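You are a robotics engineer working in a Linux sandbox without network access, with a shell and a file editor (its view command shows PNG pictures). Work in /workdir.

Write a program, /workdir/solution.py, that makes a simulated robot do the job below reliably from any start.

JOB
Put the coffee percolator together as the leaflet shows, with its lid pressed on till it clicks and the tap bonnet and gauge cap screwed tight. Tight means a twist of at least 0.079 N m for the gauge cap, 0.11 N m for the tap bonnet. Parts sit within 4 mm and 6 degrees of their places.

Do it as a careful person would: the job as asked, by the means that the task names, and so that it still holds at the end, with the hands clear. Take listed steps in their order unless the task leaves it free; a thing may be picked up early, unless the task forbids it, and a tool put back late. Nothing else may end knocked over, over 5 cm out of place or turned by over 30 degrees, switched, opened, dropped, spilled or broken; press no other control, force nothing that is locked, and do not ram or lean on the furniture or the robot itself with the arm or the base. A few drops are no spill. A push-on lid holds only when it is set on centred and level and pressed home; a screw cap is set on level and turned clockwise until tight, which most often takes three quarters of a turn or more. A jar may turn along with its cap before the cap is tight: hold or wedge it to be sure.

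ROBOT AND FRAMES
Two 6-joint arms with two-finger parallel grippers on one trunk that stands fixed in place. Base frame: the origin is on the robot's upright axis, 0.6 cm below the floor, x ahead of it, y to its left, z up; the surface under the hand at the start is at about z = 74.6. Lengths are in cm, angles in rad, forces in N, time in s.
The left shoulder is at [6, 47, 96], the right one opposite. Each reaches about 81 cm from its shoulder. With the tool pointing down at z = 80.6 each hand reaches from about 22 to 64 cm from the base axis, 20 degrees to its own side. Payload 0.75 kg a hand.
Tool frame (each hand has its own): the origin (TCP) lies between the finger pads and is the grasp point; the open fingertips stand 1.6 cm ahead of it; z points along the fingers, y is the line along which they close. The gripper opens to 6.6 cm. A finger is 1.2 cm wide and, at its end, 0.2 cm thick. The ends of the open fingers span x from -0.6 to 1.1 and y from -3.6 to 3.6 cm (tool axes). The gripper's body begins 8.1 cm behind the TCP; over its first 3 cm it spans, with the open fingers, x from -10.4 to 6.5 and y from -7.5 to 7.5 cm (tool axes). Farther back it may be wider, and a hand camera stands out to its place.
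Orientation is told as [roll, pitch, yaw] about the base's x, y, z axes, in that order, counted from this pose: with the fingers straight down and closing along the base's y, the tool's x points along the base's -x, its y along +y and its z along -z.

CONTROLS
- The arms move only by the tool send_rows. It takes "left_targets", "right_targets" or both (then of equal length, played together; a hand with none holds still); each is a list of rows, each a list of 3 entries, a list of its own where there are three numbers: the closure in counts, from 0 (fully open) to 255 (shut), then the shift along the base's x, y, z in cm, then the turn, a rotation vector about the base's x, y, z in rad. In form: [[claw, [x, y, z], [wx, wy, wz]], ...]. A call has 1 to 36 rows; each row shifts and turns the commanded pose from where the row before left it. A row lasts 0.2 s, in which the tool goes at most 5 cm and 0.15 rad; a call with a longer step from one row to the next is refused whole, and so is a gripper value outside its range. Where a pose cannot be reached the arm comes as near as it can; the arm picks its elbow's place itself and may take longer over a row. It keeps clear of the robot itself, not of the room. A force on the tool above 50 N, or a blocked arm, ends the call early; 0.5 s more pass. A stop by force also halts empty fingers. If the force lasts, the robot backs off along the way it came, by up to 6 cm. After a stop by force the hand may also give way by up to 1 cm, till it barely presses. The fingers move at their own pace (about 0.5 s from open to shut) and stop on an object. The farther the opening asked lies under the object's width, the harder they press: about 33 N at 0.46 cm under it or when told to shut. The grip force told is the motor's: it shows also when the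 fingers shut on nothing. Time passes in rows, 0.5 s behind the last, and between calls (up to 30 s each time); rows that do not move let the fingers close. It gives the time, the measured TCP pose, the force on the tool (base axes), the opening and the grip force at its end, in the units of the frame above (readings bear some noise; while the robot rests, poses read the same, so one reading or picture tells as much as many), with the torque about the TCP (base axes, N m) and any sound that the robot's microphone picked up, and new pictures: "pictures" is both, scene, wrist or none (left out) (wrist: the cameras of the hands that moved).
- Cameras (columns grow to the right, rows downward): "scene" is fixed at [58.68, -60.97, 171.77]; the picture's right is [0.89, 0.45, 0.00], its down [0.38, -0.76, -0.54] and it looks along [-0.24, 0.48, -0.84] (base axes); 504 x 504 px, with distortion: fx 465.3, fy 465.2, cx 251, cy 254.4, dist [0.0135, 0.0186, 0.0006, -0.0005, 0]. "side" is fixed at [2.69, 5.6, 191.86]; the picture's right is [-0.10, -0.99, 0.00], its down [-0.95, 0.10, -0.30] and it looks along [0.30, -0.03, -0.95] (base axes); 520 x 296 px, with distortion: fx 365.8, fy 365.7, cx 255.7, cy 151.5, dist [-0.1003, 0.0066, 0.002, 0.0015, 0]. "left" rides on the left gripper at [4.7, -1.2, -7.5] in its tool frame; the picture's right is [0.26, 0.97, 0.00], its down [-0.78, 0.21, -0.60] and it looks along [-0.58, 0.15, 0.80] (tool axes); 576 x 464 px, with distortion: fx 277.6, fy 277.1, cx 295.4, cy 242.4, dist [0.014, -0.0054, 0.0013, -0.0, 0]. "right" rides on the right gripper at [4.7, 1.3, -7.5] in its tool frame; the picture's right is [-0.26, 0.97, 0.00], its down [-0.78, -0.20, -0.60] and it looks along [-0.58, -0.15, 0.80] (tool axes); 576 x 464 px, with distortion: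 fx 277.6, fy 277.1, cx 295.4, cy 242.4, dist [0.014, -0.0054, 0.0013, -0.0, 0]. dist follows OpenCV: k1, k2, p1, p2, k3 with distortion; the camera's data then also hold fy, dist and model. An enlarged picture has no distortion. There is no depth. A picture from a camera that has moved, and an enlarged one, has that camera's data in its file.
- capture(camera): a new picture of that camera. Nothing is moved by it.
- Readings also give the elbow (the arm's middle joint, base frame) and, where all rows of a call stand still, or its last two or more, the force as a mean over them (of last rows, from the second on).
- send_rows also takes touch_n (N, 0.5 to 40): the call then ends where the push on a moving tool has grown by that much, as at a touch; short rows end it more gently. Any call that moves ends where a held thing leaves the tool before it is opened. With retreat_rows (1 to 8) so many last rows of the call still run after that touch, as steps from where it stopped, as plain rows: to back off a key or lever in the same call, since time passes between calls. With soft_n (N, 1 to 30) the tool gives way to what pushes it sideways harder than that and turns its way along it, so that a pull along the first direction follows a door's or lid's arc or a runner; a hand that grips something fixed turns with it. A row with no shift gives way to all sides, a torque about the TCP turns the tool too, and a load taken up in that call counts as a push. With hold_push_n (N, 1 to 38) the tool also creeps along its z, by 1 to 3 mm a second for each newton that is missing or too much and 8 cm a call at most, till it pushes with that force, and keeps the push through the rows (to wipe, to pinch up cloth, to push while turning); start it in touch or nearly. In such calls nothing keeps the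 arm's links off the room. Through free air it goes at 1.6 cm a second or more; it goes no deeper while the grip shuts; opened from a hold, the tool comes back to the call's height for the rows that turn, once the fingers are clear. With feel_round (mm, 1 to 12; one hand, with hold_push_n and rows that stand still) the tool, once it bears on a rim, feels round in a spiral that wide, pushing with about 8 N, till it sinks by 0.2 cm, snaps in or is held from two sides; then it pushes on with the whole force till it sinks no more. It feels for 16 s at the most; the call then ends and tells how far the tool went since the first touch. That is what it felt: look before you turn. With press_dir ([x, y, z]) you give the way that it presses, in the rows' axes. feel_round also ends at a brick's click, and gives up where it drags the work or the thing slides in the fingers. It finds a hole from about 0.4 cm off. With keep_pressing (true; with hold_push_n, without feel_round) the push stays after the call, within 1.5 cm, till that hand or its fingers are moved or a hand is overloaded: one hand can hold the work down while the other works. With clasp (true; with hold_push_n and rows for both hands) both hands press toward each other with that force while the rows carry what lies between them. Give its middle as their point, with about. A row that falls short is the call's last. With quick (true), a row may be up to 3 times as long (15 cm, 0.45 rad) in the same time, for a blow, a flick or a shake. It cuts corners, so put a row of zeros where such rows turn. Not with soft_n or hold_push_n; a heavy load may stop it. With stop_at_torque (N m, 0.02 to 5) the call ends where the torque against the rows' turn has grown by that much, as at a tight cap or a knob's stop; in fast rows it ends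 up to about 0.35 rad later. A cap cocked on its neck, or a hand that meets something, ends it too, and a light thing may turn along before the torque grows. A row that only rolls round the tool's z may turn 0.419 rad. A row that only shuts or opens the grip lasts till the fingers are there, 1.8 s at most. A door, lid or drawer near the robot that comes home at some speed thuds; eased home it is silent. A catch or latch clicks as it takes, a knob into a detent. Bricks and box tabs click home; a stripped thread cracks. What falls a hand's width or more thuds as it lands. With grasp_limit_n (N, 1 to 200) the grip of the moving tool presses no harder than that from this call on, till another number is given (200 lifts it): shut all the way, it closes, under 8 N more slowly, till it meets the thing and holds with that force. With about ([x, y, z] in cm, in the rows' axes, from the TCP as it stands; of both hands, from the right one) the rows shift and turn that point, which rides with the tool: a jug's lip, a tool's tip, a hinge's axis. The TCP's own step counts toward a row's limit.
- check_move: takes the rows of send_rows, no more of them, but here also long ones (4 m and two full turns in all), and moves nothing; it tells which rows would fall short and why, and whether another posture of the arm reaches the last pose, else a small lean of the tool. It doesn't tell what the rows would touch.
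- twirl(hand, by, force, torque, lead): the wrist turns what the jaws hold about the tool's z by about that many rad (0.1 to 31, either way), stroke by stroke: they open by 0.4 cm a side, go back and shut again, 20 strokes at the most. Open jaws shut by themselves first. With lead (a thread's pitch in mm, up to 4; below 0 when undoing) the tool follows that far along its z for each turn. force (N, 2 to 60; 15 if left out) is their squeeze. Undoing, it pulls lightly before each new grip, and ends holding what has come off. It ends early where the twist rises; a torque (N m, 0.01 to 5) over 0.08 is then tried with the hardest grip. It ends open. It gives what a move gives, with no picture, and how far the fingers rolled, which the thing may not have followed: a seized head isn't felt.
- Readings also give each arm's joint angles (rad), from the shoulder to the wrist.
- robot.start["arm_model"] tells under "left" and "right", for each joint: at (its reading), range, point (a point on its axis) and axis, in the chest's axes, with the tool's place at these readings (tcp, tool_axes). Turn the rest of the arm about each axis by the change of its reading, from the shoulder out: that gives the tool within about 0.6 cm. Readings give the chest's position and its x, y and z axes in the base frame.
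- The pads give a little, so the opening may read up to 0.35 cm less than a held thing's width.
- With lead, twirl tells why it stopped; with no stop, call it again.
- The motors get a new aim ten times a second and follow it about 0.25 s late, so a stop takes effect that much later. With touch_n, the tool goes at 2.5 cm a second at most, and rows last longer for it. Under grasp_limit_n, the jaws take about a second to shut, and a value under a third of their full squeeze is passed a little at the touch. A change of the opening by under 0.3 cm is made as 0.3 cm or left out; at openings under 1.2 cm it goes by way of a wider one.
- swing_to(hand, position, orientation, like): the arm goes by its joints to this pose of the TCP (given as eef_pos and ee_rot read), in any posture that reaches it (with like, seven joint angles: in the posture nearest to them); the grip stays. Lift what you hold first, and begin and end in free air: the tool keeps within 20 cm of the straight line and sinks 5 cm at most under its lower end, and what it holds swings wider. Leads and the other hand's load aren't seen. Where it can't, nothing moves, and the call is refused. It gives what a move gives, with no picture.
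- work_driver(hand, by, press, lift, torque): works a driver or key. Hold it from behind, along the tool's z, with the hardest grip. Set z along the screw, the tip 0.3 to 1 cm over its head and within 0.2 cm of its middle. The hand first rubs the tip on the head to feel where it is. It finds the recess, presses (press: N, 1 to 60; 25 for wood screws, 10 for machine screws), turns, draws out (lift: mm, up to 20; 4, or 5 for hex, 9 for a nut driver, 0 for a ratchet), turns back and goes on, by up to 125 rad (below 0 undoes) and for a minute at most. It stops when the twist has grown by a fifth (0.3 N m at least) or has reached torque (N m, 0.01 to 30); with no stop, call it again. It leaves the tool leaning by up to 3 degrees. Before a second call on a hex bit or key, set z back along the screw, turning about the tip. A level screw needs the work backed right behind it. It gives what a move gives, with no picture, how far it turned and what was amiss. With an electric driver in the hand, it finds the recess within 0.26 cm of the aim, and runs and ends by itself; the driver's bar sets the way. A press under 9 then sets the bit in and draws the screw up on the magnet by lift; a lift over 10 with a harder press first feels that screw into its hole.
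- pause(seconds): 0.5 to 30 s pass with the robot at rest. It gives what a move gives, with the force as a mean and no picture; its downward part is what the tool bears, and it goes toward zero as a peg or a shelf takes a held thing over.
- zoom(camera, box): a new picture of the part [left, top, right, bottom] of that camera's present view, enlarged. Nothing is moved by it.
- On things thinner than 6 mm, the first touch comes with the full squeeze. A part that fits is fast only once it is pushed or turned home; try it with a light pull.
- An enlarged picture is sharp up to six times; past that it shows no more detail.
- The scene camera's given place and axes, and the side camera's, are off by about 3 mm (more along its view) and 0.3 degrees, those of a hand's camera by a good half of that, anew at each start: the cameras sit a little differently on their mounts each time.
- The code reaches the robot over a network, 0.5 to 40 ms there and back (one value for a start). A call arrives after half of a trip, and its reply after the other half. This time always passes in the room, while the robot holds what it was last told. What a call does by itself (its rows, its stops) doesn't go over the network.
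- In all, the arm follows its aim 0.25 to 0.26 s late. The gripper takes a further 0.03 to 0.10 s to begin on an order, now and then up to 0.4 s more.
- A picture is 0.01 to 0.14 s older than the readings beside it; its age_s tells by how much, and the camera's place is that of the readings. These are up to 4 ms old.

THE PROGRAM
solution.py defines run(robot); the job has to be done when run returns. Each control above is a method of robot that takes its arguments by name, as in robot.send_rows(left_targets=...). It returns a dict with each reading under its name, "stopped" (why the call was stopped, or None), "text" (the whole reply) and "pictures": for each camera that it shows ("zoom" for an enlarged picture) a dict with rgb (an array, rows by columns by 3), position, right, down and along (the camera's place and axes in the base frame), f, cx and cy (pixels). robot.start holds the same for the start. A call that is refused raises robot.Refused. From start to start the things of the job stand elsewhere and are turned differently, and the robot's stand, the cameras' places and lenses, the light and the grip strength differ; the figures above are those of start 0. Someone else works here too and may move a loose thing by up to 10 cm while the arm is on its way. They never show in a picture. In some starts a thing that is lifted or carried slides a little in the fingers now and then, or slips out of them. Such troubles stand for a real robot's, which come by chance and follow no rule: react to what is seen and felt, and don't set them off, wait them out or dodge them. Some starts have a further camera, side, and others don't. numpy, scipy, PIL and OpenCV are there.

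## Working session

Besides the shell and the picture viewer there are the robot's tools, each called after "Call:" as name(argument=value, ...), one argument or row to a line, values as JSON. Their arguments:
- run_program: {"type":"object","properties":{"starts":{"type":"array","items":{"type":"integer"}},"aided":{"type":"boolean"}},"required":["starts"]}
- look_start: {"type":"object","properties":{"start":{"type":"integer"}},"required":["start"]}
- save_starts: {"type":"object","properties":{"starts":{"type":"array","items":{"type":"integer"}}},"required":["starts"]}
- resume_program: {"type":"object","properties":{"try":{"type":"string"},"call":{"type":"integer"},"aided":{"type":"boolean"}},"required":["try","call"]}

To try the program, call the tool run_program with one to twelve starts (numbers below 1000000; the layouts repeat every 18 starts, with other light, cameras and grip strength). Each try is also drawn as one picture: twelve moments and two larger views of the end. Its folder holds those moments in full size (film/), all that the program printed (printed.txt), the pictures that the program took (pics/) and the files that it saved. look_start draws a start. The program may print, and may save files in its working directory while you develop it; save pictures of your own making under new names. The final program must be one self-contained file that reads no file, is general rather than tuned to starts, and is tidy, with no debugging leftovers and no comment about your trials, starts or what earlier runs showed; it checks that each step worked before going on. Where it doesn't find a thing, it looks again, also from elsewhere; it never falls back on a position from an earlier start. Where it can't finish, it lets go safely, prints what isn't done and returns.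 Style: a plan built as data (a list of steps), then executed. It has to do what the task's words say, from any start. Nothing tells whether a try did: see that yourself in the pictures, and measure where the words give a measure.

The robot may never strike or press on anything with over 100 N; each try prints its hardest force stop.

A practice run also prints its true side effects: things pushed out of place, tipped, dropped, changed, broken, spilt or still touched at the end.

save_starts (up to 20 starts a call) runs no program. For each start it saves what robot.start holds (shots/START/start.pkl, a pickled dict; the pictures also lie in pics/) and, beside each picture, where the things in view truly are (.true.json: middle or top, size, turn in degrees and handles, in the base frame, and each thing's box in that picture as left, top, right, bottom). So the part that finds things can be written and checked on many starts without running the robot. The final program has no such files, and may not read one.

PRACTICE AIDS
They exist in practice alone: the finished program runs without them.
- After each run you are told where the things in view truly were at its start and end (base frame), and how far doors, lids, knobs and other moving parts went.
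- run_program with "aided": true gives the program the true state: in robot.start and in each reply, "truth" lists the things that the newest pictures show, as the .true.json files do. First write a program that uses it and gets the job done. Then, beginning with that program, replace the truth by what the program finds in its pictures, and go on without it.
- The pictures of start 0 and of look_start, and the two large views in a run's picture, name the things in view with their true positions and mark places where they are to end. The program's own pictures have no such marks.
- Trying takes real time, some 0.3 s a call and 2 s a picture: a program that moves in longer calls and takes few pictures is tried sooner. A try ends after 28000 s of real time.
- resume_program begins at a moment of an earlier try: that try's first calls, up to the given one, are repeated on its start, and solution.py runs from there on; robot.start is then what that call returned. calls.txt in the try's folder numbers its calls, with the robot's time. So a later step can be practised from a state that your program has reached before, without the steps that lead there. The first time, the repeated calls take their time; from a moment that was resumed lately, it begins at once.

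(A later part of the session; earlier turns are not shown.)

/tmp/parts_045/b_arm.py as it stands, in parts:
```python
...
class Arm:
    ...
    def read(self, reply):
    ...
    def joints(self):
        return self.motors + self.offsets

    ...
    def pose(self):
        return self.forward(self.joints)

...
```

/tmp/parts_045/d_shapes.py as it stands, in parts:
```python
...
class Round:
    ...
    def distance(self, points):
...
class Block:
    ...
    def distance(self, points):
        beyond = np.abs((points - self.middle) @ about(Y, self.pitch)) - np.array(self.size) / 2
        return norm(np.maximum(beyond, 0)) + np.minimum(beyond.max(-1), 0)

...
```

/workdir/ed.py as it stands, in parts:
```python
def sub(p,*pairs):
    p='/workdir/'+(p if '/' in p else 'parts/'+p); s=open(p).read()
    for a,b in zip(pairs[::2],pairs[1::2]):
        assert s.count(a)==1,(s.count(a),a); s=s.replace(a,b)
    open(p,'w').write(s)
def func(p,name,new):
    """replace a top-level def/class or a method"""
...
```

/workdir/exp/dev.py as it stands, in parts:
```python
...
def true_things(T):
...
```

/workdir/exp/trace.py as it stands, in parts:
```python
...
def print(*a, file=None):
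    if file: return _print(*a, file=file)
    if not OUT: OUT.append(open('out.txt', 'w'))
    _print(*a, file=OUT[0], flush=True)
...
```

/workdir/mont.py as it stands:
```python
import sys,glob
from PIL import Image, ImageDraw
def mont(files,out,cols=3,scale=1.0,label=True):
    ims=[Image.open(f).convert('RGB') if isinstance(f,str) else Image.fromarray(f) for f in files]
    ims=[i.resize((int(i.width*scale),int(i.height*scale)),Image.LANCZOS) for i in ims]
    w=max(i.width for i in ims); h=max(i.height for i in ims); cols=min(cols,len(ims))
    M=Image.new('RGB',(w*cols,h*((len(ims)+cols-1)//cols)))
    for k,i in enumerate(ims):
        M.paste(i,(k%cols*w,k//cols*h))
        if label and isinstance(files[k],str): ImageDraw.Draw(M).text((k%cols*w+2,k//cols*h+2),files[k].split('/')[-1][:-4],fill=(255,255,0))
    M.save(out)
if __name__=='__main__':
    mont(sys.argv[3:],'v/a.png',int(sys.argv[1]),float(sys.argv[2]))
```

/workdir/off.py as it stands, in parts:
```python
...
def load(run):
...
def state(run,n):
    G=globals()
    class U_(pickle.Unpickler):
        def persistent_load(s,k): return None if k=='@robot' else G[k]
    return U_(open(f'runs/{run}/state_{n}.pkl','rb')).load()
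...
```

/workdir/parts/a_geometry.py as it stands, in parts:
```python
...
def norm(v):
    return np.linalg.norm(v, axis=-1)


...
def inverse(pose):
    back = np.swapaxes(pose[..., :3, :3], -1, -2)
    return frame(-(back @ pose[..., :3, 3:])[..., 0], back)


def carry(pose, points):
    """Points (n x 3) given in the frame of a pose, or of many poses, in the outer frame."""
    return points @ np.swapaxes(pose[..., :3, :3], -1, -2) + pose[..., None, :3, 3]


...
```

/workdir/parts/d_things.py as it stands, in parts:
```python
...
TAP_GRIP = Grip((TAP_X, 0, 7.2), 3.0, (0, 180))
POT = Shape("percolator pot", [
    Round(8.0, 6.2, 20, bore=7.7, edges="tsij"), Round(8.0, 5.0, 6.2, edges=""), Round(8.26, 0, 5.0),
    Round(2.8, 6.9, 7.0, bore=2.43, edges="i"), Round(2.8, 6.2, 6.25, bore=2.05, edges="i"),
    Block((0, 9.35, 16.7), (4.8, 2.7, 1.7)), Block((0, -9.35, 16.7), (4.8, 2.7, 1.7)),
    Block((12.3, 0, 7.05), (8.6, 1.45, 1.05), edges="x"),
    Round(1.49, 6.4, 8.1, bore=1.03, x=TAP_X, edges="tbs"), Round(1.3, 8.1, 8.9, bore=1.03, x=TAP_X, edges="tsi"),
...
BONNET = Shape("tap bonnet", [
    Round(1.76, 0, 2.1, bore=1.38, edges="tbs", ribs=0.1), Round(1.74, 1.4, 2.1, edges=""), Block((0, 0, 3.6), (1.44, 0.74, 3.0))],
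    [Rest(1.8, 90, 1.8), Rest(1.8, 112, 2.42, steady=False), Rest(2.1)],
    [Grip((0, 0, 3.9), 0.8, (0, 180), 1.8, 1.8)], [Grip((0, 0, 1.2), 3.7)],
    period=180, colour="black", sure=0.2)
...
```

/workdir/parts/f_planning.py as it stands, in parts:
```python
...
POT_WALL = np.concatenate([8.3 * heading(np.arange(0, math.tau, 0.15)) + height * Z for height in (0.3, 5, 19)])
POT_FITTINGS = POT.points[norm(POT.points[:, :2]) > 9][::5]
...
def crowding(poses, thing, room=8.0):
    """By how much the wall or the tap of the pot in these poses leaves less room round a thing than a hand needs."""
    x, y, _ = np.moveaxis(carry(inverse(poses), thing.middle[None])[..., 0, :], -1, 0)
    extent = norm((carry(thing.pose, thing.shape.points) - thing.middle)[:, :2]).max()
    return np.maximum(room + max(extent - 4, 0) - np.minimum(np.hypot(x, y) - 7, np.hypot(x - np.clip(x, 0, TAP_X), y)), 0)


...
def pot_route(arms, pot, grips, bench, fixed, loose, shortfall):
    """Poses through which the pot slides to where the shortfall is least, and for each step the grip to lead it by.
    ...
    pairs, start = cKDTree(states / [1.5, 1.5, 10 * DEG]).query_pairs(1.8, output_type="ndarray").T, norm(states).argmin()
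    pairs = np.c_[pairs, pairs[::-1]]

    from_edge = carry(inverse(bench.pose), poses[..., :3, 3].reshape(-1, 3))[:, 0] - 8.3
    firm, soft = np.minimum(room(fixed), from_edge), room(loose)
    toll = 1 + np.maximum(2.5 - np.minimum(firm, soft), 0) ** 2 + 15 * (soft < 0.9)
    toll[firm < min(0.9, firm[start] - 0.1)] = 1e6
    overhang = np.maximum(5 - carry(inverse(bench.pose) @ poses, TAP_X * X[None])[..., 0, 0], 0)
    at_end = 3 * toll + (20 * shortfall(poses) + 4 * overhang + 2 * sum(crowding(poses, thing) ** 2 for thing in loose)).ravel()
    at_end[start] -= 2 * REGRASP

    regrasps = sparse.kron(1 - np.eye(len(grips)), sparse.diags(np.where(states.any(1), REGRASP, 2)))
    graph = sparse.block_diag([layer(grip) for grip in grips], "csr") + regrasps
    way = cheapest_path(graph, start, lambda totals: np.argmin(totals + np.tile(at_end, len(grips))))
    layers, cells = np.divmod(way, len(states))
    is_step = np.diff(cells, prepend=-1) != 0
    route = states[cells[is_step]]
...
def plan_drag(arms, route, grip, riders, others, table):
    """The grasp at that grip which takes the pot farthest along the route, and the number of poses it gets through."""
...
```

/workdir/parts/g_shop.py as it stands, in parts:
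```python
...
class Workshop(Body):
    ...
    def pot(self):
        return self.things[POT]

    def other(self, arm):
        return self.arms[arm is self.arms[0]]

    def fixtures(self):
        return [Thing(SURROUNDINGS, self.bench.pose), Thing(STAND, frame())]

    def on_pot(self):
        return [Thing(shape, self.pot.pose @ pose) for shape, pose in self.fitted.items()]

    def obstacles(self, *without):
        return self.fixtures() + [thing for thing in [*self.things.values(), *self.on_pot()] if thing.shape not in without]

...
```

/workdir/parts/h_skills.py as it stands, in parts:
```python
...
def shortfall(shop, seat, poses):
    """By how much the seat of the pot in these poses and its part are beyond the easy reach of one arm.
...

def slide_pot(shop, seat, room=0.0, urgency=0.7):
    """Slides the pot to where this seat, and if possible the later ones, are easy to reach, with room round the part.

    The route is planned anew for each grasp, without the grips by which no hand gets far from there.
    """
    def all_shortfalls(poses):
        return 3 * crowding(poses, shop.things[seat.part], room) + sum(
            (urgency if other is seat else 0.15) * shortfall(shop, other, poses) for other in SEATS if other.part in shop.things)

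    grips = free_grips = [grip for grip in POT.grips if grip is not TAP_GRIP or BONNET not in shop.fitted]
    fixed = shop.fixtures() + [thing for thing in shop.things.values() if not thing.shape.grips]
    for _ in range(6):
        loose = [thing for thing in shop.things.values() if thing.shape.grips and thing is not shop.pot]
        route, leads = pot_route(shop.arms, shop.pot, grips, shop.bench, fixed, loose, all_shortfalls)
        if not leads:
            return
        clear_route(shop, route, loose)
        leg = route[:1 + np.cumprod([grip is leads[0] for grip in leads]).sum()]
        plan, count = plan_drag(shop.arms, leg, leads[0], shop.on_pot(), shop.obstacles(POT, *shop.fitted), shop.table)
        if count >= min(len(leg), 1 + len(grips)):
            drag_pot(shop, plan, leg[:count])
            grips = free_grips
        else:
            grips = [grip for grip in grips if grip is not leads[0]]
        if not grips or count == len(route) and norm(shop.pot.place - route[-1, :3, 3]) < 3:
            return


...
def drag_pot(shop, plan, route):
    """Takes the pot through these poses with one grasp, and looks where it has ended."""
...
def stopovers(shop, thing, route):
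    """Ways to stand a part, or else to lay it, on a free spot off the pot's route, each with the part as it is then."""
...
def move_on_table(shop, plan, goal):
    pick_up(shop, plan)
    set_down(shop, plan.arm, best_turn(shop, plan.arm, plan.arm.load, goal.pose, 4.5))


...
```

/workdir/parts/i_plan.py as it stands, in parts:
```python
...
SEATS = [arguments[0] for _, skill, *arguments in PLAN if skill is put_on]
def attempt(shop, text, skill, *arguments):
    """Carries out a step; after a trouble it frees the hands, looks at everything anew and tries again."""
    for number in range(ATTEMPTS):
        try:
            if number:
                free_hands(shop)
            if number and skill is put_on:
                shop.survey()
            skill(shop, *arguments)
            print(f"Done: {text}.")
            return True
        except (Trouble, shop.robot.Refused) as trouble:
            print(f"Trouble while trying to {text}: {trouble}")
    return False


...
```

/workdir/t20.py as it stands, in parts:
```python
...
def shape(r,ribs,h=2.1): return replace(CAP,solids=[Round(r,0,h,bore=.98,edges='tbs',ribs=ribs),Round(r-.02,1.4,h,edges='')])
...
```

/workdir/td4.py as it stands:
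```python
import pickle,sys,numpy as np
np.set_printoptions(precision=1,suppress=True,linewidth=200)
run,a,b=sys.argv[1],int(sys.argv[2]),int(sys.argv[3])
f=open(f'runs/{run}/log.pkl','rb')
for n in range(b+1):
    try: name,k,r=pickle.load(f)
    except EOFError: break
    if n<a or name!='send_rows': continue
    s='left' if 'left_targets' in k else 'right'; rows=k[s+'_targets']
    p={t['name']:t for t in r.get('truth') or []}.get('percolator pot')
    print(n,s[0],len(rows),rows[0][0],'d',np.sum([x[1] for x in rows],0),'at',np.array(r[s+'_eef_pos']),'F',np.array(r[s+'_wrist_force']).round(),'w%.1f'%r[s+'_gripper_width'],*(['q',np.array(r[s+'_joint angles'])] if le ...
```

```bash
cd /workdir && python3 - <<'E'
from ed import *
sub('parts/f_planning.py','4 * overhang','6 * overhang')
func('parts/h_skills.py','clear_route','')
func('parts/h_skills.py','slide_pot','''
def loose_things(shop):
    return [thing for thing in shop.things.values() if thing.shape.grips and thing is not shop.pot]


def is_in_the_way(thing, route):
    gaps = thing.distance(carry(route, np.r_[POT_WALL, POT_FITTINGS])).min(1)
    return gaps.min() < min(0.5, gaps[0]) or crowding(route[-1], thing) > max(4, crowding(route[0], thing))


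def plan_slide(shop, shortfalls):
    """The route for the pot, with its first leg and the grip for that, or None if the pot stays put.

    If no hand gets far by that grip, routes without it are tried.
    """
    grips = [grip for grip in POT.grips if grip is not TAP_GRIP or BONNET not in shop.fitted]
    fixed = shop.fixtures() + [thing for thing in shop.things.values() if not thing.shape.grips]
    best, farthest = None, 1
    while grips and farthest < 4:
        route, leads = pot_route(shop.arms, shop.pot, grips, shop.bench, fixed, loose_things(shop), shortfalls)
        if not leads:
            break
        leg = route[:1 + np.cumprod([grip is leads[0] for grip in leads]).sum()]
        staying = [thing for thing in loose_things(shop) if not is_in_the_way(thing, route)]
        count = plan_drag(shop.arms, leg, leads[0], shop.on_pot(), fixed + staying, shop.table)[1]
        if count == len(leg):
            return route, leg, leads[0]
        if count > farthest:
            best, farthest = (route, leg, leads[0]), count
        grips.remove(leads[0])
    return best


def slide_pot(shop, seat, room=0.0, urgency=0.7):
    """Slides the pot to where this seat, and if possible the later ones, are easy to reach, with room round the part.

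    For each grasp the route is planned anew and cleared.
    """
    def all_shortfalls(poses):
        return 3 * crowding(poses, shop.things[seat.part], room) + sum(
            (urgency if other is seat else 0.15) * shortfall(shop, other, poses) for other in SEATS if other.part in shop.things)

    for _ in range(5):
        if not (slide := plan_slide(shop, all_shortfalls)):
            return
        route, leg, grip = slide
        for thing in loose_things(shop):
            for plan, goal in itertools.islice(stopovers(shop, thing, route), int(is_in_the_way(thing, route))):
                move_on_table(shop, plan, goal)
        plan, count = plan_drag(shop.arms, leg, grip, shop.on_pot(), shop.obstacles(POT, *shop.fitted), shop.table)
        if plan.arm:
            drag_pot(shop, plan, leg[:count])
        if count == len(route) and norm(shop.pot.place - route[-1, :3, 3]) < 3:
            return
''')
E
./mk.py neg LAST=4; OMP_NUM_THREADS=1 python3 dry.py 15 15
```

```text
15 0 ok cpu 47 pot [42.  1.] -131 tap in -2 drops 0 picks 10 bonnR8 Tl3/14@0 noH noH Tl3/14@0 Tl2/11@0 Hl8/8@0 Hl8/8@0 Tr5/5@4 Tr5/5@4
```

Call:
run_program(
  starts=[204,231,220,218,228,184],
  aided=true,
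)

```text
start 204: the program ran to its end; ended at 890 s after 431 calls; force stops 0; side effects: none; picture: runs/047_start204/film.png
truly, at the start (base frame, cm): percolator pot middle [56.0, -11.4, 84.0], turned -84.0 degrees; pump stem middle [40.0, 7.7, 80.7], turned -63.0 degrees; stem spring middle [37.6, 15.5, 75.1], turned 114.0 degrees; coffee basket middle [51.6, 10.6, 76.2], turned -82.0 degrees; water spreader middle [47.7, 26.6, 74.7], turned -39.0 degrees; gauge tube middle [57.4, -54.2, 79.7], turned -68.0 degrees; tap seal middle [38.7, -21.8, 75.1], turned 93.0 degrees; percolator lid middle [52.2, -33.9, 76.3], turned 93.0 degrees; gauge cap middle [43.8, -51.6, 75.1], turned -32.0 degrees; tap bonnet middle [39.7, -29.0, 75.8], turned 97.0 degrees
truly, at the end (base frame, cm): percolator pot middle [39.1, -0.6, 84.0], turned -44.0 degrees; pump stem middle [42.7, 3.0, 86.7], turned -21.0 degrees; stem spring middle [42.7, 3.0, 85.6], turned 52.0 degrees; coffee basket middle [42.7, 3.0, 88.9], turned -89.0 degrees; water spreader middle [42.8, 3.0, 91.9], turned -115.0 degrees; gauge tube middle [57.4, -54.2, 79.7], turned -68.0 degrees; tap seal middle [38.7, -21.8, 75.1], turned 93.0 degrees; percolator lid middle [52.2, -33.9, 76.3], turned 93.0 degrees; gauge cap middle [43.8, -51.6, 75.1], turned -32.0 degrees; tap bonnet middle [39.7, -29.0, 75.8], turned 97.0 degrees; leaflet middle [69.7, 27.5, 87.2], turned -87.0 degrees

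start 231: the program ran to its end; ended at 535 s after 294 calls; force stops 0; side effects: none; picture: runs/047_start231/film.png
truly, at the start (base frame, cm): percolator pot middle [56.2, 8.7, 84.5], turned -92.0 degrees; pump stem middle [34.1, 7.8, 81.3], turned 175.0 degrees; stem spring middle [32.3, 19.4, 75.6], turned 14.0 degrees; coffee basket middle [47.2, 28.7, 76.8], turned -85.0 degrees; water spreader middle [41.9, 44.5, 75.2], turned 26.0 degrees; gauge tube middle [49.4, -31.4, 80.2], turned -102.0 degrees; tap seal middle [33.0, -18.3, 75.6], turned -134.0 degrees; percolator lid middle [44.5, -17.3, 76.8], turned 95.0 degrees; gauge cap middle [42.7, -34.5, 75.6], turned 144.0 degrees; tap bonnet middle [49.7, -40.3, 76.3], turned 171.0 degrees; tube holder middle [49.4, -31.4, 76.0], turned -102.0 degrees; leaflet middle [64.1, 47.2, 87.8], turned -85.0 degrees
truly, at the end (base frame, cm): percolator pot middle [42.7, 1.6, 84.5], turned -39.0 degrees; pump stem middle [45.9, 5.6, 87.3], turned 115.0 degrees; coffee basket middle [45.9, 5.6, 89.5], turned 112.0 degrees; water spreader middle [46.0, 5.5, 92.4], turned -167.0 degrees; gauge tube middle [49.4, -31.4, 80.2], turned -102.0 degrees; tap seal middle [33.0, -18.3, 75.6], turned -134.0 degrees; percolator lid middle [44.5, -17.3, 76.8], turned 95.0 degrees; gauge cap middle [42.7, -34.5, 75.6], turned 144.0 degrees; tap bonnet middle [49.7, -40.3, 76.3], turned 171.0 degrees; leaflet middle [64.1, 47.2, 87.8], turned -85.0 degrees

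start 220: the program ran to its end; ended at 463 s after 250 calls; force stops 0; side effects: none; picture: runs/047_start220/film.png
truly, at the start (base frame, cm): percolator pot middle [58.2, 6.0, 84.2], turned 92.0 degrees; pump stem middle [34.4, 24.1, 81.0], turned 119.0 degrees; stem spring middle [40.3, 16.1, 75.3], turned 173.0 degrees; coffee basket middle [47.0, 27.5, 76.5], turned 178.0 degrees; water spreader middle [41.3, 47.8, 74.9], turned 99.0 degrees; gauge tube middle [51.0, -30.4, 79.9], turned -83.0 degrees; tap seal middle [39.6, 3.8, 75.3], turned -34.0 degrees; percolator lid middle [43.1, -17.4, 76.5], turned 98.0 degrees; gauge cap middle [50.7, -41.3, 75.3], turned 14.0 degrees; tap bonnet middle [39.8, -3.9, 76.0], turned 171.0 degrees; tube holder middle [51.0, -30.4, 75.7], turned -83.0 degrees
truly, at the end (base frame, cm): percolator pot middle [50.7, 3.0, 84.2], turned 14.0 degrees; pump stem middle [49.4, 8.0, 87.0], turned 9.0 degrees; coffee basket middle [49.4, 7.9, 89.2], turned -158.0 degrees; water spreader middle [49.5, 7.9, 92.1], turned -162.0 degrees; gauge tube middle [51.0, -30.4, 79.9], turned -83.0 degrees; tap seal middle [39.6, 3.8, 75.3], turned -34.0 degrees; percolator lid middle [43.1, -17.4, 76.5], turned 98.0 degrees; gauge cap middle [50.7, -41.3, 75.3], turned 14.0 degrees; tap bonnet middle [39.8, -3.9, 76.0], turned 171.0 degrees; leaflet middle [66.1, 42.5, 87.5], turned -85.0 degrees; brass cross middle [79.8, -4.4, 77.3], turned 95.0 degrees; tray cover middle [88.5, 30.8, 77.7], turned 95.0 degrees; communion tray middle [90.4, 7.3, 75.9], turned 95.0 degrees; communion cup middle [83.3, 44.1, 76.1], turned 95.0 degrees

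start 218: the program ran to its end; ended at 598 s after 285 calls; force stops 0; side effects: none; picture: runs/047_start218/film.png
truly, at the start (base frame, cm): percolator pot middle [49.1, -5.3, 84.1], turned 86.0 degrees; pump stem middle [28.7, 19.0, 80.9], turned 144.0 degrees; stem spring middle [31.3, 7.2, 75.2], turned -128.0 degrees; coffee basket middle [39.9, 13.3, 76.4], turned -93.0 degrees; water spreader middle [35.7, 36.8, 74.8], turned 31.0 degrees; gauge tube middle [41.5, -43.8, 79.8], turned -93.0 degrees; tap seal middle [26.1, 7.0, 75.2], turned 140.0 degrees; percolator lid middle [33.9, -29.5, 76.4], turned 91.0 degrees; gauge cap middle [34.0, -45.6, 75.2], turned -57.0 degrees; tap bonnet middle [33.8, -52.4, 75.9], turned 180.0 degrees; leaflet middle [57.7, 32.9, 87.4], turned -91.0 degrees; tube holder middle [41.5, -43.8, 75.6], turned -93.0 degrees; leaflet middle [56.1, -41.0, 87.4], turned 89.0 degrees; brass cross middle [67.1, -15.0, 77.2], turned 89.0 degrees
truly, at the end (base frame, cm): percolator pot middle [33.9, -10.1, 84.1], turned 24.0 degrees; pump stem middle [31.8, -5.4, 86.9], turned 29.0 degrees; coffee basket middle [31.8, -5.5, 89.1], turned -53.0 degrees; water spreader middle [31.8, -5.5, 92.0], turned 149.0 degrees; gauge tube middle [41.5, -43.8, 79.8], turned -93.0 degrees; tap seal middle [26.1, 7.0, 75.2], turned 140.0 degrees; percolator lid middle [33.9, -29.5, 76.4], turned 91.0 degrees; gauge cap middle [34.0, -45.6, 75.2], turned -57.0 degrees; tap bonnet middle [33.8, -52.4, 75.9], turned 180.0 degrees; tube holder middle [41.5, -43.8, 75.6], turned -93.0 degrees; brass cross middle [67.1, -15.0, 77.2], turned 89.0 degrees; leaflet middle [57.7, 32.9, 87.4], turned -91.0 degrees; leaflet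 middle [56.1, -41.0, 87.4], turned 89.0 degrees

start 228: the program ran to its end; ended at 702 s after 324 calls; force stops 0; side effects: none; picture: runs/047_start228/film.png
truly, at the start (base frame, cm): percolator pot middle [55.6, 9.7, 84.2], turned -87.0 degrees; pump stem middle [36.6, 11.3, 81.0], turned -88.0 degrees; stem spring middle [38.2, 36.2, 75.3], turned -86.0 degrees; coffee basket middle [47.3, 30.1, 76.5], turned -83.0 degrees; water spreader middle [39.7, 53.5, 74.9], turned -6.0 degrees; gauge tube middle [56.2, -27.9, 79.9], turned -104.0 degrees; tap seal middle [39.1, -14.9, 75.3], turned -144.0 degrees; percolator lid middle [51.2, -14.0, 76.5], turned 97.0 degrees; gauge cap middle [49.5, -26.9, 75.3], turned 75.0 degrees; tap bonnet middle [39.5, -20.8, 76.0], turned 106.0 degrees
truly, at the end (base frame, cm): percolator pot middle [48.4, 2.3, 84.2], turned -23.0 degrees; pump stem middle [50.5, 7.0, 87.0], turned -126.0 degrees; coffee basket middle [50.5, 7.1, 89.2], turned 21.0 degrees; water spreader middle [50.5, 7.1, 92.1], turned 99.0 degrees; gauge tube middle [56.2, -27.9, 79.9], turned -104.0 degrees; tap seal middle [39.1, -14.9, 75.3], turned -144.0 degrees; percolator lid middle [51.2, -14.0, 76.5], turned 97.0 degrees; gauge cap middle [49.5, -26.9, 75.3], turned 75.0 degrees; tap bonnet middle [39.5, -20.8, 76.0], turned 106.0 degrees; brass cross middle [79.8, 2.1, 77.3], turned 97.0 degrees; leaflet middle [64.3, 46.8, 87.5], turned -82.0 degrees; communion tray middle [90.0, 14.1, 75.9], turned 97.0 degrees; tray cover middle [87.3, 37.5, 77.7], turned 97.0 degrees

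start 184: the program ran to its end; ended at 527 s after 285 calls; force stops 0; side effects: none; picture: runs/047_start184/film.png
truly, at the start (base frame, cm): percolator pot middle [58.2, 6.0, 84.2], turned 92.0 degrees; pump stem middle [34.4, 24.1, 81.0], turned 119.0 degrees; stem spring middle [40.3, 16.1, 75.3], turned 173.0 degrees; coffee basket middle [47.0, 27.5, 76.5], turned 178.0 degrees; water spreader middle [41.3, 47.8, 74.9], turned 99.0 degrees; gauge tube middle [51.0, -30.4, 79.9], turned -83.0 degrees; tap seal middle [39.6, 3.8, 75.3], turned -34.0 degrees; percolator lid middle [43.1, -17.4, 76.5], turned 98.0 degrees; gauge cap middle [50.7, -41.3, 75.3], turned 14.0 degrees; tap bonnet middle [39.8, -3.9, 76.0], turned 171.0 degrees; leaflet middle [66.1, 42.5, 87.5], turned -85.0 degrees
truly, at the end (base frame, cm): percolator pot middle [49.8, 6.1, 84.2], turned -4.0 degrees; pump stem middle [50.2, 11.2, 87.0], turned -147.0 degrees; coffee basket middle [50.2, 11.1, 89.2], turned 170.0 degrees; water spreader middle [50.2, 11.1, 92.1], turned -88.0 degrees; gauge tube middle [51.0, -30.4, 79.9], turned -83.0 degrees; tap seal middle [39.6, 3.8, 75.3], turned -34.0 degrees; percolator lid middle [43.1, -17.4, 76.5], turned 98.0 degrees; gauge cap middle [50.7, -41.3, 75.3], turned 14.0 degrees; tap bonnet middle [39.8, -3.9, 76.0], turned 171.0 degrees; leaflet middle [66.1, 42.5, 87.5], turned -85.0 degrees
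```

```bash
cd /workdir; python3 td6.py 047; grep -H Trouble runs/047_*/out.txt | sed 's/Trouble while trying to//' | cut -c10-170
```

```text
184 H#36 d5 hand-18 pot-19 sw2 F21 t2 | H#54 d12 hand-61 pot-58 sw3 F10 t6 | H#73 d6 hand-19 pot-20 sw1 F10 t1
204 T#43 d21 hand-23 pot-15 sw11 F16 t0 | T#88 d24 hand106 pot90 sw16 F20 t3 | T#103 d9 hand24 pot24 sw2 F13 t1 | H#125 d9 hand-13 pot-14 sw1 F13 t3 | T#195 d10 hand23 pot26 sw3 F13 t1 | H#211 d6 hand-22 pot-22 sw0 F11 t0 | H#375 d13 hand-40 pot-40 sw1 F12 t1
218 H#35 d19 hand-62 pot-62 sw1 F10 t2
220 H#39 d16 hand-80 pot-78 sw2 F10 t3
228 H#35 d21 hand63 pot62 sw2 F17 t6
231 T#27 d1 hand-1 pot-1 sw0 F12 t0 | T#40 d1 hand2 pot1 sw1 F9 t0 | T#60 d13 hand34 pot33 sw3 F15 t1 | T#79 d7 hand22 pot21 sw1 F13 t0
start204/out.txt: stand the pump stem in the well: stopped in row 4 (right hand): the held thing left the tool; the commanded pose is now the measured one
start204/out.txt: slide the spring onto the stem: the stem spring is no longer where it was seen
start218/out.txt: slide the basket onto the stem: the coffee basket is no longer where it was seen
start228/out.txt: stand the pump stem in the well: stopped in row 6 (left hand): the held thing left the tool; the commanded pose is now the measured one
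start228/out.txt: slide the basket onto the stem: the coffee basket is no longer where it was seen
```

```bash
cd /workdir && python3 td4.py 047_start204 26 43; echo; python3 td4.py 047_start204 72 88; echo; python3 td4.py 047_start184 31 36;  python3 td4.py 047_start184 47 54; echo; python3 td4.py 047_start228 25 35
```

```text
26 r 3 54 d [ 0.1 -0.2 -0. ] at [ 43.8 -12.4  82.1] F [-6. -0.  5.] w5.2 [ 56.  -11.4  84. ] -84.0 0
27 r 3 54 d [ 0.1 -0.2 -0. ] at [ 43.8 -12.4  82.1] F [-6. -0.  6.] w5.2 [ 56.  -11.4  84. ] -84.0 0
28 r 3 54 d [ 0.1 -0.2 -0. ] at [ 43.8 -12.4  82.1] F [-6. -1.  6.] w5.2 [ 56.  -11.4  84. ] -84.0 0
29 r 3 54 d [ 0.1 -0.1 -0. ] at [ 43.8 -12.5  82.1] F [-7. -1.  7.] w5.2 [ 56.  -11.4  84. ] -84.0 0
31 r 4 255 d [0. 0. 0.] at [ 43.8 -12.6  82.1] F [-5.  1.  7.] w3.0 [ 56.1 -11.4  84. ] -85.0 0
32 r 4 255 d [0.9 0.5 2. ] at [ 43.8 -12.6  82.2] F [-2.  2. -4.] w3.0 [ 56.1 -11.4  84. ] -84.0 0
33 r 4 255 d [-1.8  2.  -1.5] at [ 43.6 -12.   82.1] F [-2. -5.  0.] w3.0 [ 55.9 -11.2  84. ] -86.0 0
34 r 4 255 d [-1.7  1.9  1.4] at [ 43.4 -11.3  82.1] F [11.  2. -6.] w2.9 [ 55.7 -10.9  84. ] -88.0 0
35 r 4 255 d [-3.3 -1.  -1.5] at [ 41.6 -11.8  82.1] F [14.  2. -3.] w3.0 [ 54.1 -11.3  84. ] -88.0 0
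36 r 4 255 d [-1.9  1.1 -1.1] at [ 39.6 -10.6  81.9] F [ 4. -3.  8.] w3.0 [ 52.3 -10.8  84. ] -91.0 0
37 r 4 255 d [0.3 4.3 1.2] at [38.7 -7.  81.8] F [ 2. -8. -3.] w3.0 [51.3 -9.5 84. ] -101.0 0
38 r 4 255 d [-0.4  5.   0.3] at [38.7 -2.3 81.8] F [ -0. -10.  -1.] w2.9 [50.5 -7.6 84. ] -114.0 0
39 r 4 255 d [-0.3  3.9  0.4] at [39.4  1.1 81.9] F [  3. -10.  -4.] w2.9 [50.4 -5.9 84. ] -122.0 0
40 r 4 255 d [-2.3  1.1 -0.5] at [39.2  1.5 81.8] F [  8. -10.  -2.] w2.9 [50.1 -5.6 84. ] -123.0 0
41 r 4 255 d [-3.8 -1.5  0.7] at [36.2  0.  81.8] F [16. -1. -1.] w2.8 [48.5 -4.6 84. ] -110.0 0
42 r 4 255 d [-3.  -4.2 -0.7] at [27.4 -0.  81.3] F [-1. -1.  1.] w0.0 [48.1 -4.1 84. ] -100.0 0
43 r 4 209 d [0. 0. 0.] at [27.4  0.  81.3] F [ 1. -0.  0.] w1.2 [48.1 -4.1 84. ] -100.0 0

72 r 4 255 d [0.3 0.4 1.7] at [36.1 -1.9 82.1] F [ 0.  1. -4.] w3.0 [48.1 -4.1 84. ] -101.0 0
73 r 4 255 d [-2.3 -2.3 -0.4] at [35.  -4.3 82.1] F [ 6.  5. -4.] w3.0 [47.3 -5.  84. ] -93.0 0
74 r 4 255 d [-2.5 -1.2 -0.7] at [33.9 -5.9 82.1] F [12.  6. -4.] w3.0 [46.2 -5.7 84. ] -89.0 0
75 r 4 255 d [-2.3 -0.3 -0.5] at [32.6 -6.5 81.9] F [12.  5. -0.] w3.0 [44.9 -6.  84. ] -88.0 1
76 r 4 255 d [-1.5 -0.6  0.2] at [31.2 -7.2 82. ] F [12.  4. -1.] w3.0 [43.6 -6.4 84. ] -86.0 0
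77 r 4 255 d [-1.4 -1.4  0.1] at [29.5 -8.7 82. ] F [13.  4. -1.] w3.0 [41.8 -6.9 84. ] -82.0 0
78 r 4 255 d [-1.  -1.4  0. ] at [28.1 -9.9 82. ] F [10.  4. -4.] w3.0 [40.4 -7.3 84. ] -78.0 0
79 r 4 255 d [ 1.  -2.6 -0.1] at [ 27.5 -11.8  82.1] F [ 6.  4. -1.] w3.0 [39.6 -8.1 84. ] -73.0 0
80 r 4 255 d [ 1.7 -2.8  0.2] at [ 28.  -14.2  82. ] F [ 1.  4. -0.] w3.0 [39.6 -9.1 84. ] -67.0 0
81 r 4 255 d [ 2.2 -2.5  0.3] at [ 29.3 -16.9  82. ] F [-8. -2. -0.] w3.0 [ 40.  -10.3  84. ] -59.0 0
82 r 4 255 d [ 3.2 -1.3  0.9] at [ 31.9 -18.9  82.3] F [-12.  -9.   0.] w3.0 [ 41.7 -11.1  84.1] -51.0 1
83 r 4 255 d [ 3.6 -0.9  0.3] at [ 35.9 -20.4  83. ] F [-12. -13.  -0.] w3.0 [ 44.3 -11.   84.5] -42.0 3
84 r 4 255 d [ 2.7 -1.2 -0.2] at [ 39.2 -22.1  83. ] F [-12. -16.   2.] w3.0 [ 46.1 -11.6  84.5] -33.0 2
85 r 4 255 d [ 2.6 -0.6 -0.3] at [ 42.4 -23.3  82.8] F [ -8. -17.   2.] w3.0 [ 47.7 -12.   84.4] -25.0 2
86 r 4 255 d [ 2.2  0.4 -0.4] at [ 45.1 -23.6  82.3] F [ -8. -18.   2.] w3.0 [ 49.2 -12.   84.2] -19.0 1
87 r 4 255 d [2.8 1.8 0. ] at [ 48.6 -22.5  82.4] F [ -6. -18.   1.] w3.0 [ 51.1 -10.6  84.2] -11.0 1
88 r 4 100 d [ 0.7 -3.5  0. ] at [ 47.9 -22.   83. ] F [-2. -2. -0.] w4.0 [ 51.  -10.8  84. ] -12.0 0

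31 r 4 255 d [0.  0.4 2.5] at [52.6 -2.9 89.9] F [ 6.  5. -7.] w5.0 [58.2  6.2 84.4] 92.0 2
32 r 4 255 d [-2.6  0.1 -0.4] at [50.1 -2.7 90.2] F [ 4.  4. -8.] w5.0 [57.2  5.5 84.4] 83.0 2
33 r 4 255 d [-1.8  0.5 -0.1] at [47.5 -1.6 90.5] F [ 3.  5. -8.] w5.0 [56.1  5.2 84.4] 74.0 2
34 r 4 255 d [-2.   0.6  0.1] at [45.5 -0.7 91.8] F [0. 4. 0.] w5.0 [55.5  4.7 84.2] 63.0 0
35 r 6 255 d [ 1.7 -0.1 -2.7] at [48.2 -1.9 92. ] F [-11. -14.  12.] w5.0 [56.9  4.9 84.4] 73.0 2
36 r 4 31 d [-0.1 -0.   1.6] at [48.1 -1.8 90.8] F [0. 0. 0.] w5.8 [56.7  4.7 84.2] 73.0 0
47 r 4 255 d [0.4 0.5 3.9] at [48.5 -1.9 90.6] F [ 3.  3. -8.] w5.0 [56.8  4.9 84.4] 73.0 1
48 r 4 255 d [-2.   0.4 -0.7] at [46.3 -1.1 90.7] F [ 5.  5. -8.] w5.0 [55.7  4.4 84.3] 64.0 1
49 r 4 255 d [-1.5  0.8 -0.1] at [44.8 -0.1 90.9] F [ 3.  6. -7.] w5.0 [54.9  3.9 84.2] 55.0 1
50 r 4 255 d [-0.6  1.3 -0.5] at [43.5  1.2 91.5] F [-2.  0. -6.] w5.0 [54.   3.3 84.3] 45.0 1
51 r 4 255 d [-0.7  1.9  1. ] at [43.6  2.7 92.9] F [-2. -1. -6.] w5.0 [53.7  3.  84.6] 35.0 6
52 r 4 255 d [-1.4  1.7 -1. ] at [41.9  4.7 92.4] F [-2. -2. -2.] w5.0 [52.3  3.5 84.3] 26.0 3
53 r 4 255 d [-1.1  2.5  0.2] at [41.4  7.  92.4] F [ 0. -1. -4.] w5.0 [51.6  3.8 84.3] 15.0 2
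54 r 4 31 d [-0.2  0.2 -0.7] at [41.4  7.2 92.5] F [-0. -1.  1.] w5.8 [51.5  4.  84.2] 15.0 0

25 l 4 255 d [0. 0. 0.] at [60.8 20.2 92.5] F [ 1. -1.  1.] w5.0 [55.6  9.7 84.2] -87.0 0
26 l 4 255 d [ 0.2 -0.4  2.2] at [60.6 19.7 93. ] F [ 5. -2. -5.] w5.0 [55.6  9.4 84.4] -87.0 2
27 l 4 255 d [-3.5 -0.3 -0.7] at [58.  20.4 93.9] F [ 4.  1. -0.] w5.0 [54.6  9.8 84.2] -75.0 0
28 l 4 255 d [-3.2 -0.6 -1.5] at [55.7 20.9 93.8] F [6. 4. 5.] w5.0 [54.2  9.9 84.2] -65.0 0
29 l 4 255 d [-3.8 -1.1 -1.4] at [52.6 20.  93.6] F [4. 6. 9.] w5.0 [52.9  9.  84.2] -55.0 0
30 l 4 255 d [-2.8 -1.4 -0.1] at [49.9 18.6 93.3] F [4. 6. 9.] w5.0 [52.1  7.9 84.2] -45.0 0
31 l 4 255 d [-2.7 -2.1 -0.3] at [46.8 15.9 93. ] F [4. 3. 5.] w5.0 [50.8  5.9 84.2] -35.0 0
32 l 4 255 d [-1.8 -2.1 -0.8] at [44.9 14.  92.6] F [-2. 11. 13.] w5.0 [50.4  4.8 84.2] -27.0 0
33 l 4 255 d [-1.9 -1.7  1.5] at [42.7 11.7 92.5] F [6. 1. 3.] w5.0 [48.2  2.3 84.3] -27.0 0
34 l 4 255 d [-1.6  1.2 -1. ] at [41.  12.3 92.2] F [ 6. -0.  4.] w5.0 [47.4  2.9 84.8] -25.0 6
35 l 4 31 d [1.3 0.5 0.7] at [40.4 12.1 91.9] F [-2.  1.  1.] w5.8 [48.4  2.3 84.2] -23.0 0
```

```bash
cd /workdir && cat > td7.py <<'E'
from off import *
run,a,b=sys.argv[1],int(sys.argv[2]),int(sys.argv[3])
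shop=state(run,16)[0]; f=open(f'runs/{run}/log.pkl','rb'); P0=None
for n in range(b+1):
    name,k,r=pickle.load(f)
    if n<a or name!='send_rows': continue
    arm=shop.arms['right_targets' in k]; arm.read(r); t={t['name']:t for t in r['truth']}[POT.name]
    P=true_things({POT.name:t})[POT].pose; L=inverse(P)@arm.pose
    print(n,'z %.2f'%(arm.pose[2,3]-shop.table),'tcp in pot',L[:3,3],'z-axis',L[:3,2],'y',L[:3,1],'tilt',t['tilt'],'F',arm.force.round(),'q',arm.joints[3:],'w',arm.opening)
E
python3 td7.py 047_start228 25 35; python3 td7.py 047_start184 30 36; python3 td7.py 047_start184 46 54;  python3 td7.py 047_start204 21 32
```

```text
25 z 17.35 tcp in pot [ 0.28 -9.86 16.93] z-axis [ 0.01  0.61 -0.79] y [-1.    0.   -0.01] tilt 0 F [ 1. -0.  0.] q [-0.66  1.24  1.42] w 4.97
26 z 17.88 tcp in pot [ 0.42 -9.7  17.26] z-axis [-0.    0.62 -0.79] y [-1.  0.  0.] tilt 2 F [ 5. -2. -5.] q [-0.67  1.23  1.42] w 4.97
27 z 18.88 tcp in pot [ 0.22 -9.18 18.46] z-axis [ 0.02  0.62 -0.78] y [-1.    0.03  0.  ] tilt 0 F [ 4.  1. -0.] q [-0.7   1.    1.35] w 4.99
28 z 18.85 tcp in pot [ 0.29 -9.23 18.43] z-axis [ 0.    0.63 -0.78] y [-1.    0.01  0.01] tilt 0 F [6. 4. 5.] q [-0.7   0.78  1.23] w 4.98
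29 z 18.82 tcp in pot [ 0.22 -9.24 18.41] z-axis [ 0.01  0.63 -0.78] y [-1.    0.01 -0.  ] tilt 0 F [4. 6. 9.] q [-0.65  0.58  1.01] w 4.98
30 z 18.79 tcp in pot [ 0.17 -9.34 18.37] z-axis [ 0.01  0.63 -0.78] y [-1.   -0.   -0.01] tilt 0 F [4. 6. 9.] q [-0.44  0.42  0.6 ] w 4.98
31 z 18.62 tcp in pot [ 0.14 -9.3  18.21] z-axis [ 0.01  0.62 -0.79] y [-1.    0.   -0.01] tilt 0 F [4. 3. 5.] q [ 0.09  0.36 -0.14] w 4.99
32 z 18.50 tcp in pot [ 0.15 -9.31 18.08] z-axis [ 0.    0.62 -0.78] y [-1.   -0.01 -0.01] tilt 0 F [-2. 11. 13.] q [ 0.49  0.42 -0.71] w 4.98
33 z 18.44 tcp in pot [ 0.05 -9.41 17.93] z-axis [ 0.02  0.64 -0.77] y [-1.   -0.   -0.02] tilt 0 F [6. 1. 3.] q [ 0.61  0.41 -0.9 ] w 4.99
34 z 18.17 tcp in pot [ 0.04 -9.99 17.15] z-axis [ 0.02  0.62 -0.78] y [-1.    0.02 -0.01] tilt 6 F [ 6. -0.  4.] q [ 0.64  0.45 -0.95] w 4.98
35 z 17.93 tcp in pot [ -0.08 -11.48  17.52] z-axis [ 0.04  0.61 -0.79] y [-1.    0.05 -0.01] tilt 0 F [-1.  1. -0.] q [ 0.63  0.46 -0.95] w 5.78
30 z 17.10 tcp in pot [ 0.65 -9.43 17.42] z-axis [-0.    0.7  -0.71] y [-1.   -0.01 -0.  ] tilt 0 F [ 2. -0. -0.] q [ 0.74  1.13 -1.28] w 4.95
31 z 17.44 tcp in pot [ 0.53 -9.22 17.56] z-axis [ 0.01  0.71 -0.7 ] y [-1.    0.01 -0.  ] tilt 2 F [ 6.  5. -7.] q [ 0.76  1.1  -1.29] w 4.95
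32 z 17.60 tcp in pot [ 0.64 -9.15 17.72] z-axis [-0.01  0.71 -0.71] y [-1.   -0.    0.01] tilt 2 F [ 4.  4. -8.] q [ 0.76  0.89 -1.21] w 4.95
33 z 17.62 tcp in pot [ 0.53 -8.93 17.74] z-axis [-0.    0.71 -0.7 ] y [-1.    0.    0.01] tilt 2 F [ 3.  5. -8.] q [ 0.73  0.66 -1.07] w 4.95
34 z 18.70 tcp in pot [ 0.44 -9.2  19.03] z-axis [-0.    0.72 -0.69] y [-1.   -0.01 -0.  ] tilt 0 F [0. 4. 0.] q [ 0.58  0.45 -0.77] w 4.99
35 z 19.18 tcp in pot [ 0.53 -9.05 19.31] z-axis [-0.    0.73 -0.68] y [-1.   -0.01  0.  ] tilt 2 F [-11. -14.  12.] q [ 0.75  0.66 -1.08] w 4.99
36 z 17.98 tcp in pot [ 0.58 -8.77 18.31] z-axis [-0.01  0.72 -0.69] y [-1.   -0.01  0.01] tilt 0 F [-0. -0. -1.] q [ 0.75  0.66 -1.08] w 5.77
46 z 17.31 tcp in pot [ 0.52 -9.07 17.64] z-axis [ 0.    0.61 -0.79] y [-1.  0.  0.] tilt 0 F [-4. -4.  1.] q [ 0.49  0.78 -0.85] w 4.95
47 z 17.63 tcp in pot [ 0.45 -8.87 17.75] z-axis [ 0.01  0.62 -0.78] y [-1.    0.01 -0.  ] tilt 1 F [ 2.  2. -8.] q [ 0.5   0.77 -0.84] w 4.95
48 z 17.48 tcp in pot [ 0.39 -8.8  17.71] z-axis [-0.    0.62 -0.79] y [-1.    0.    0.01] tilt 1 F [ 5.  5. -8.] q [ 0.36  0.64 -0.57] w 4.95
49 z 17.40 tcp in pot [ 0.22 -8.78 17.72] z-axis [ 0.    0.61 -0.8 ] y [-1.    0.02  0.01] tilt 1 F [ 3.  6. -7.] q [ 0.12  0.58 -0.17] w 4.95
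50 z 17.63 tcp in pot [ 0.21 -8.61 17.86] z-axis [ 0.    0.61 -0.79] y [-1.    0.02  0.01] tilt 1 F [-2.  0. -6.] q [-0.17  0.58  0.28] w 4.99
51 z 18.71 tcp in pot [ 0.46 -8.21 18.63] z-axis [-0.01  0.64 -0.77] y [-1.    0.02  0.02] tilt 6 F [-2. -1. -6.] q [-0.39  0.65  0.63] w 4.99
52 z 17.85 tcp in pot [ 0.21 -8.55 18.08] z-axis [-0.    0.62 -0.78] y [-1.    0.02  0.02] tilt 3 F [-2. -2. -2.] q [-0.52  0.81  0.91] w 4.99
53 z 17.52 tcp in pot [-0.03 -8.72 17.74] z-axis [-0.    0.62 -0.78] y [-1.    0.01  0.01] tilt 2 F [ 0. -1. -4.] q [-0.58  1.05  1.08] w 4.99
54 z 17.63 tcp in pot [-0.01 -8.67 17.96] z-axis [-0.01  0.62 -0.78] y [-1.    0.01  0.03] tilt 0 F [-0. -0.  0.] q [-0.58  1.04  1.09] w 5.77
22 z 8.21 tcp in pot [17.16  0.18  8.36] z-axis [-0.13  0.01 -0.99] y [-0.   -1.   -0.01] tilt 0 F [-2. -2.  2.] q [-0.11  0.98  0.72] w 5.19
23 z 8.19 tcp in pot [17.09  0.12  8.34] z-axis [-0.13  0.   -0.99] y [-0. -1. -0.] tilt 0 F [-5. -2.  3.] q [-0.11  0.98  0.72] w 5.19
24 z 8.18 tcp in pot [17.08  0.11  8.33] z-axis [-0.13  0.   -0.99] y [-0. -1. -0.] tilt 0 F [-5. -2.  3.] q [-0.11  0.98  0.72] w 5.19
25 z 8.20 tcp in pot [17.08 -0.11  8.35] z-axis [-0.13 -0.01 -0.99] y [-0.01 -1.    0.01] tilt 0 F [-6. -2.  6.] q [-0.1   0.97  0.72] w 5.19
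26 z 8.19 tcp in pot [17.07 -0.09  8.34] z-axis [-0.13 -0.01 -0.99] y [-0.01 -1.    0.01] tilt 0 F [-6. -0.  6.] q [-0.1   0.97  0.72] w 5.19
27 z 8.18 tcp in pot [17.06 -0.08  8.33] z-axis [-0.13 -0.01 -0.99] y [-0.   -1.    0.01] tilt 0 F [-6. -0.  7.] q [-0.1   0.97  0.72] w 5.19
28 z 8.18 tcp in pot [17.09 -0.03  8.33] z-axis [-0.13 -0.   -0.99] y [ 0. -1.  0.] tilt 0 F [-6. -1.  7.] q [-0.1   0.97  0.71] w 5.19
29 z 8.18 tcp in pot [17.09 -0.02  8.33] z-axis [-0.13 -0.   -0.99] y [ 0. -1.  0.] tilt 0 F [-7. -1.  6.] q [-0.1   0.97  0.71] w 5.19
31 z 8.16 tcp in pot [17.22  0.32  8.31] z-axis [-0.13 -0.   -0.99] y [ 0.02 -1.   -0.  ] tilt 0 F [-5.  1.  7.] q [-0.1   0.98  0.7 ] w 2.97
32 z 8.26 tcp in pot [17.22  0.1   8.41] z-axis [-0.13  0.   -0.99] y [ 0.01 -1.   -0.  ] tilt 0 F [-2.  2. -4.] q [-0.1   0.98  0.7 ] w 2.97
```

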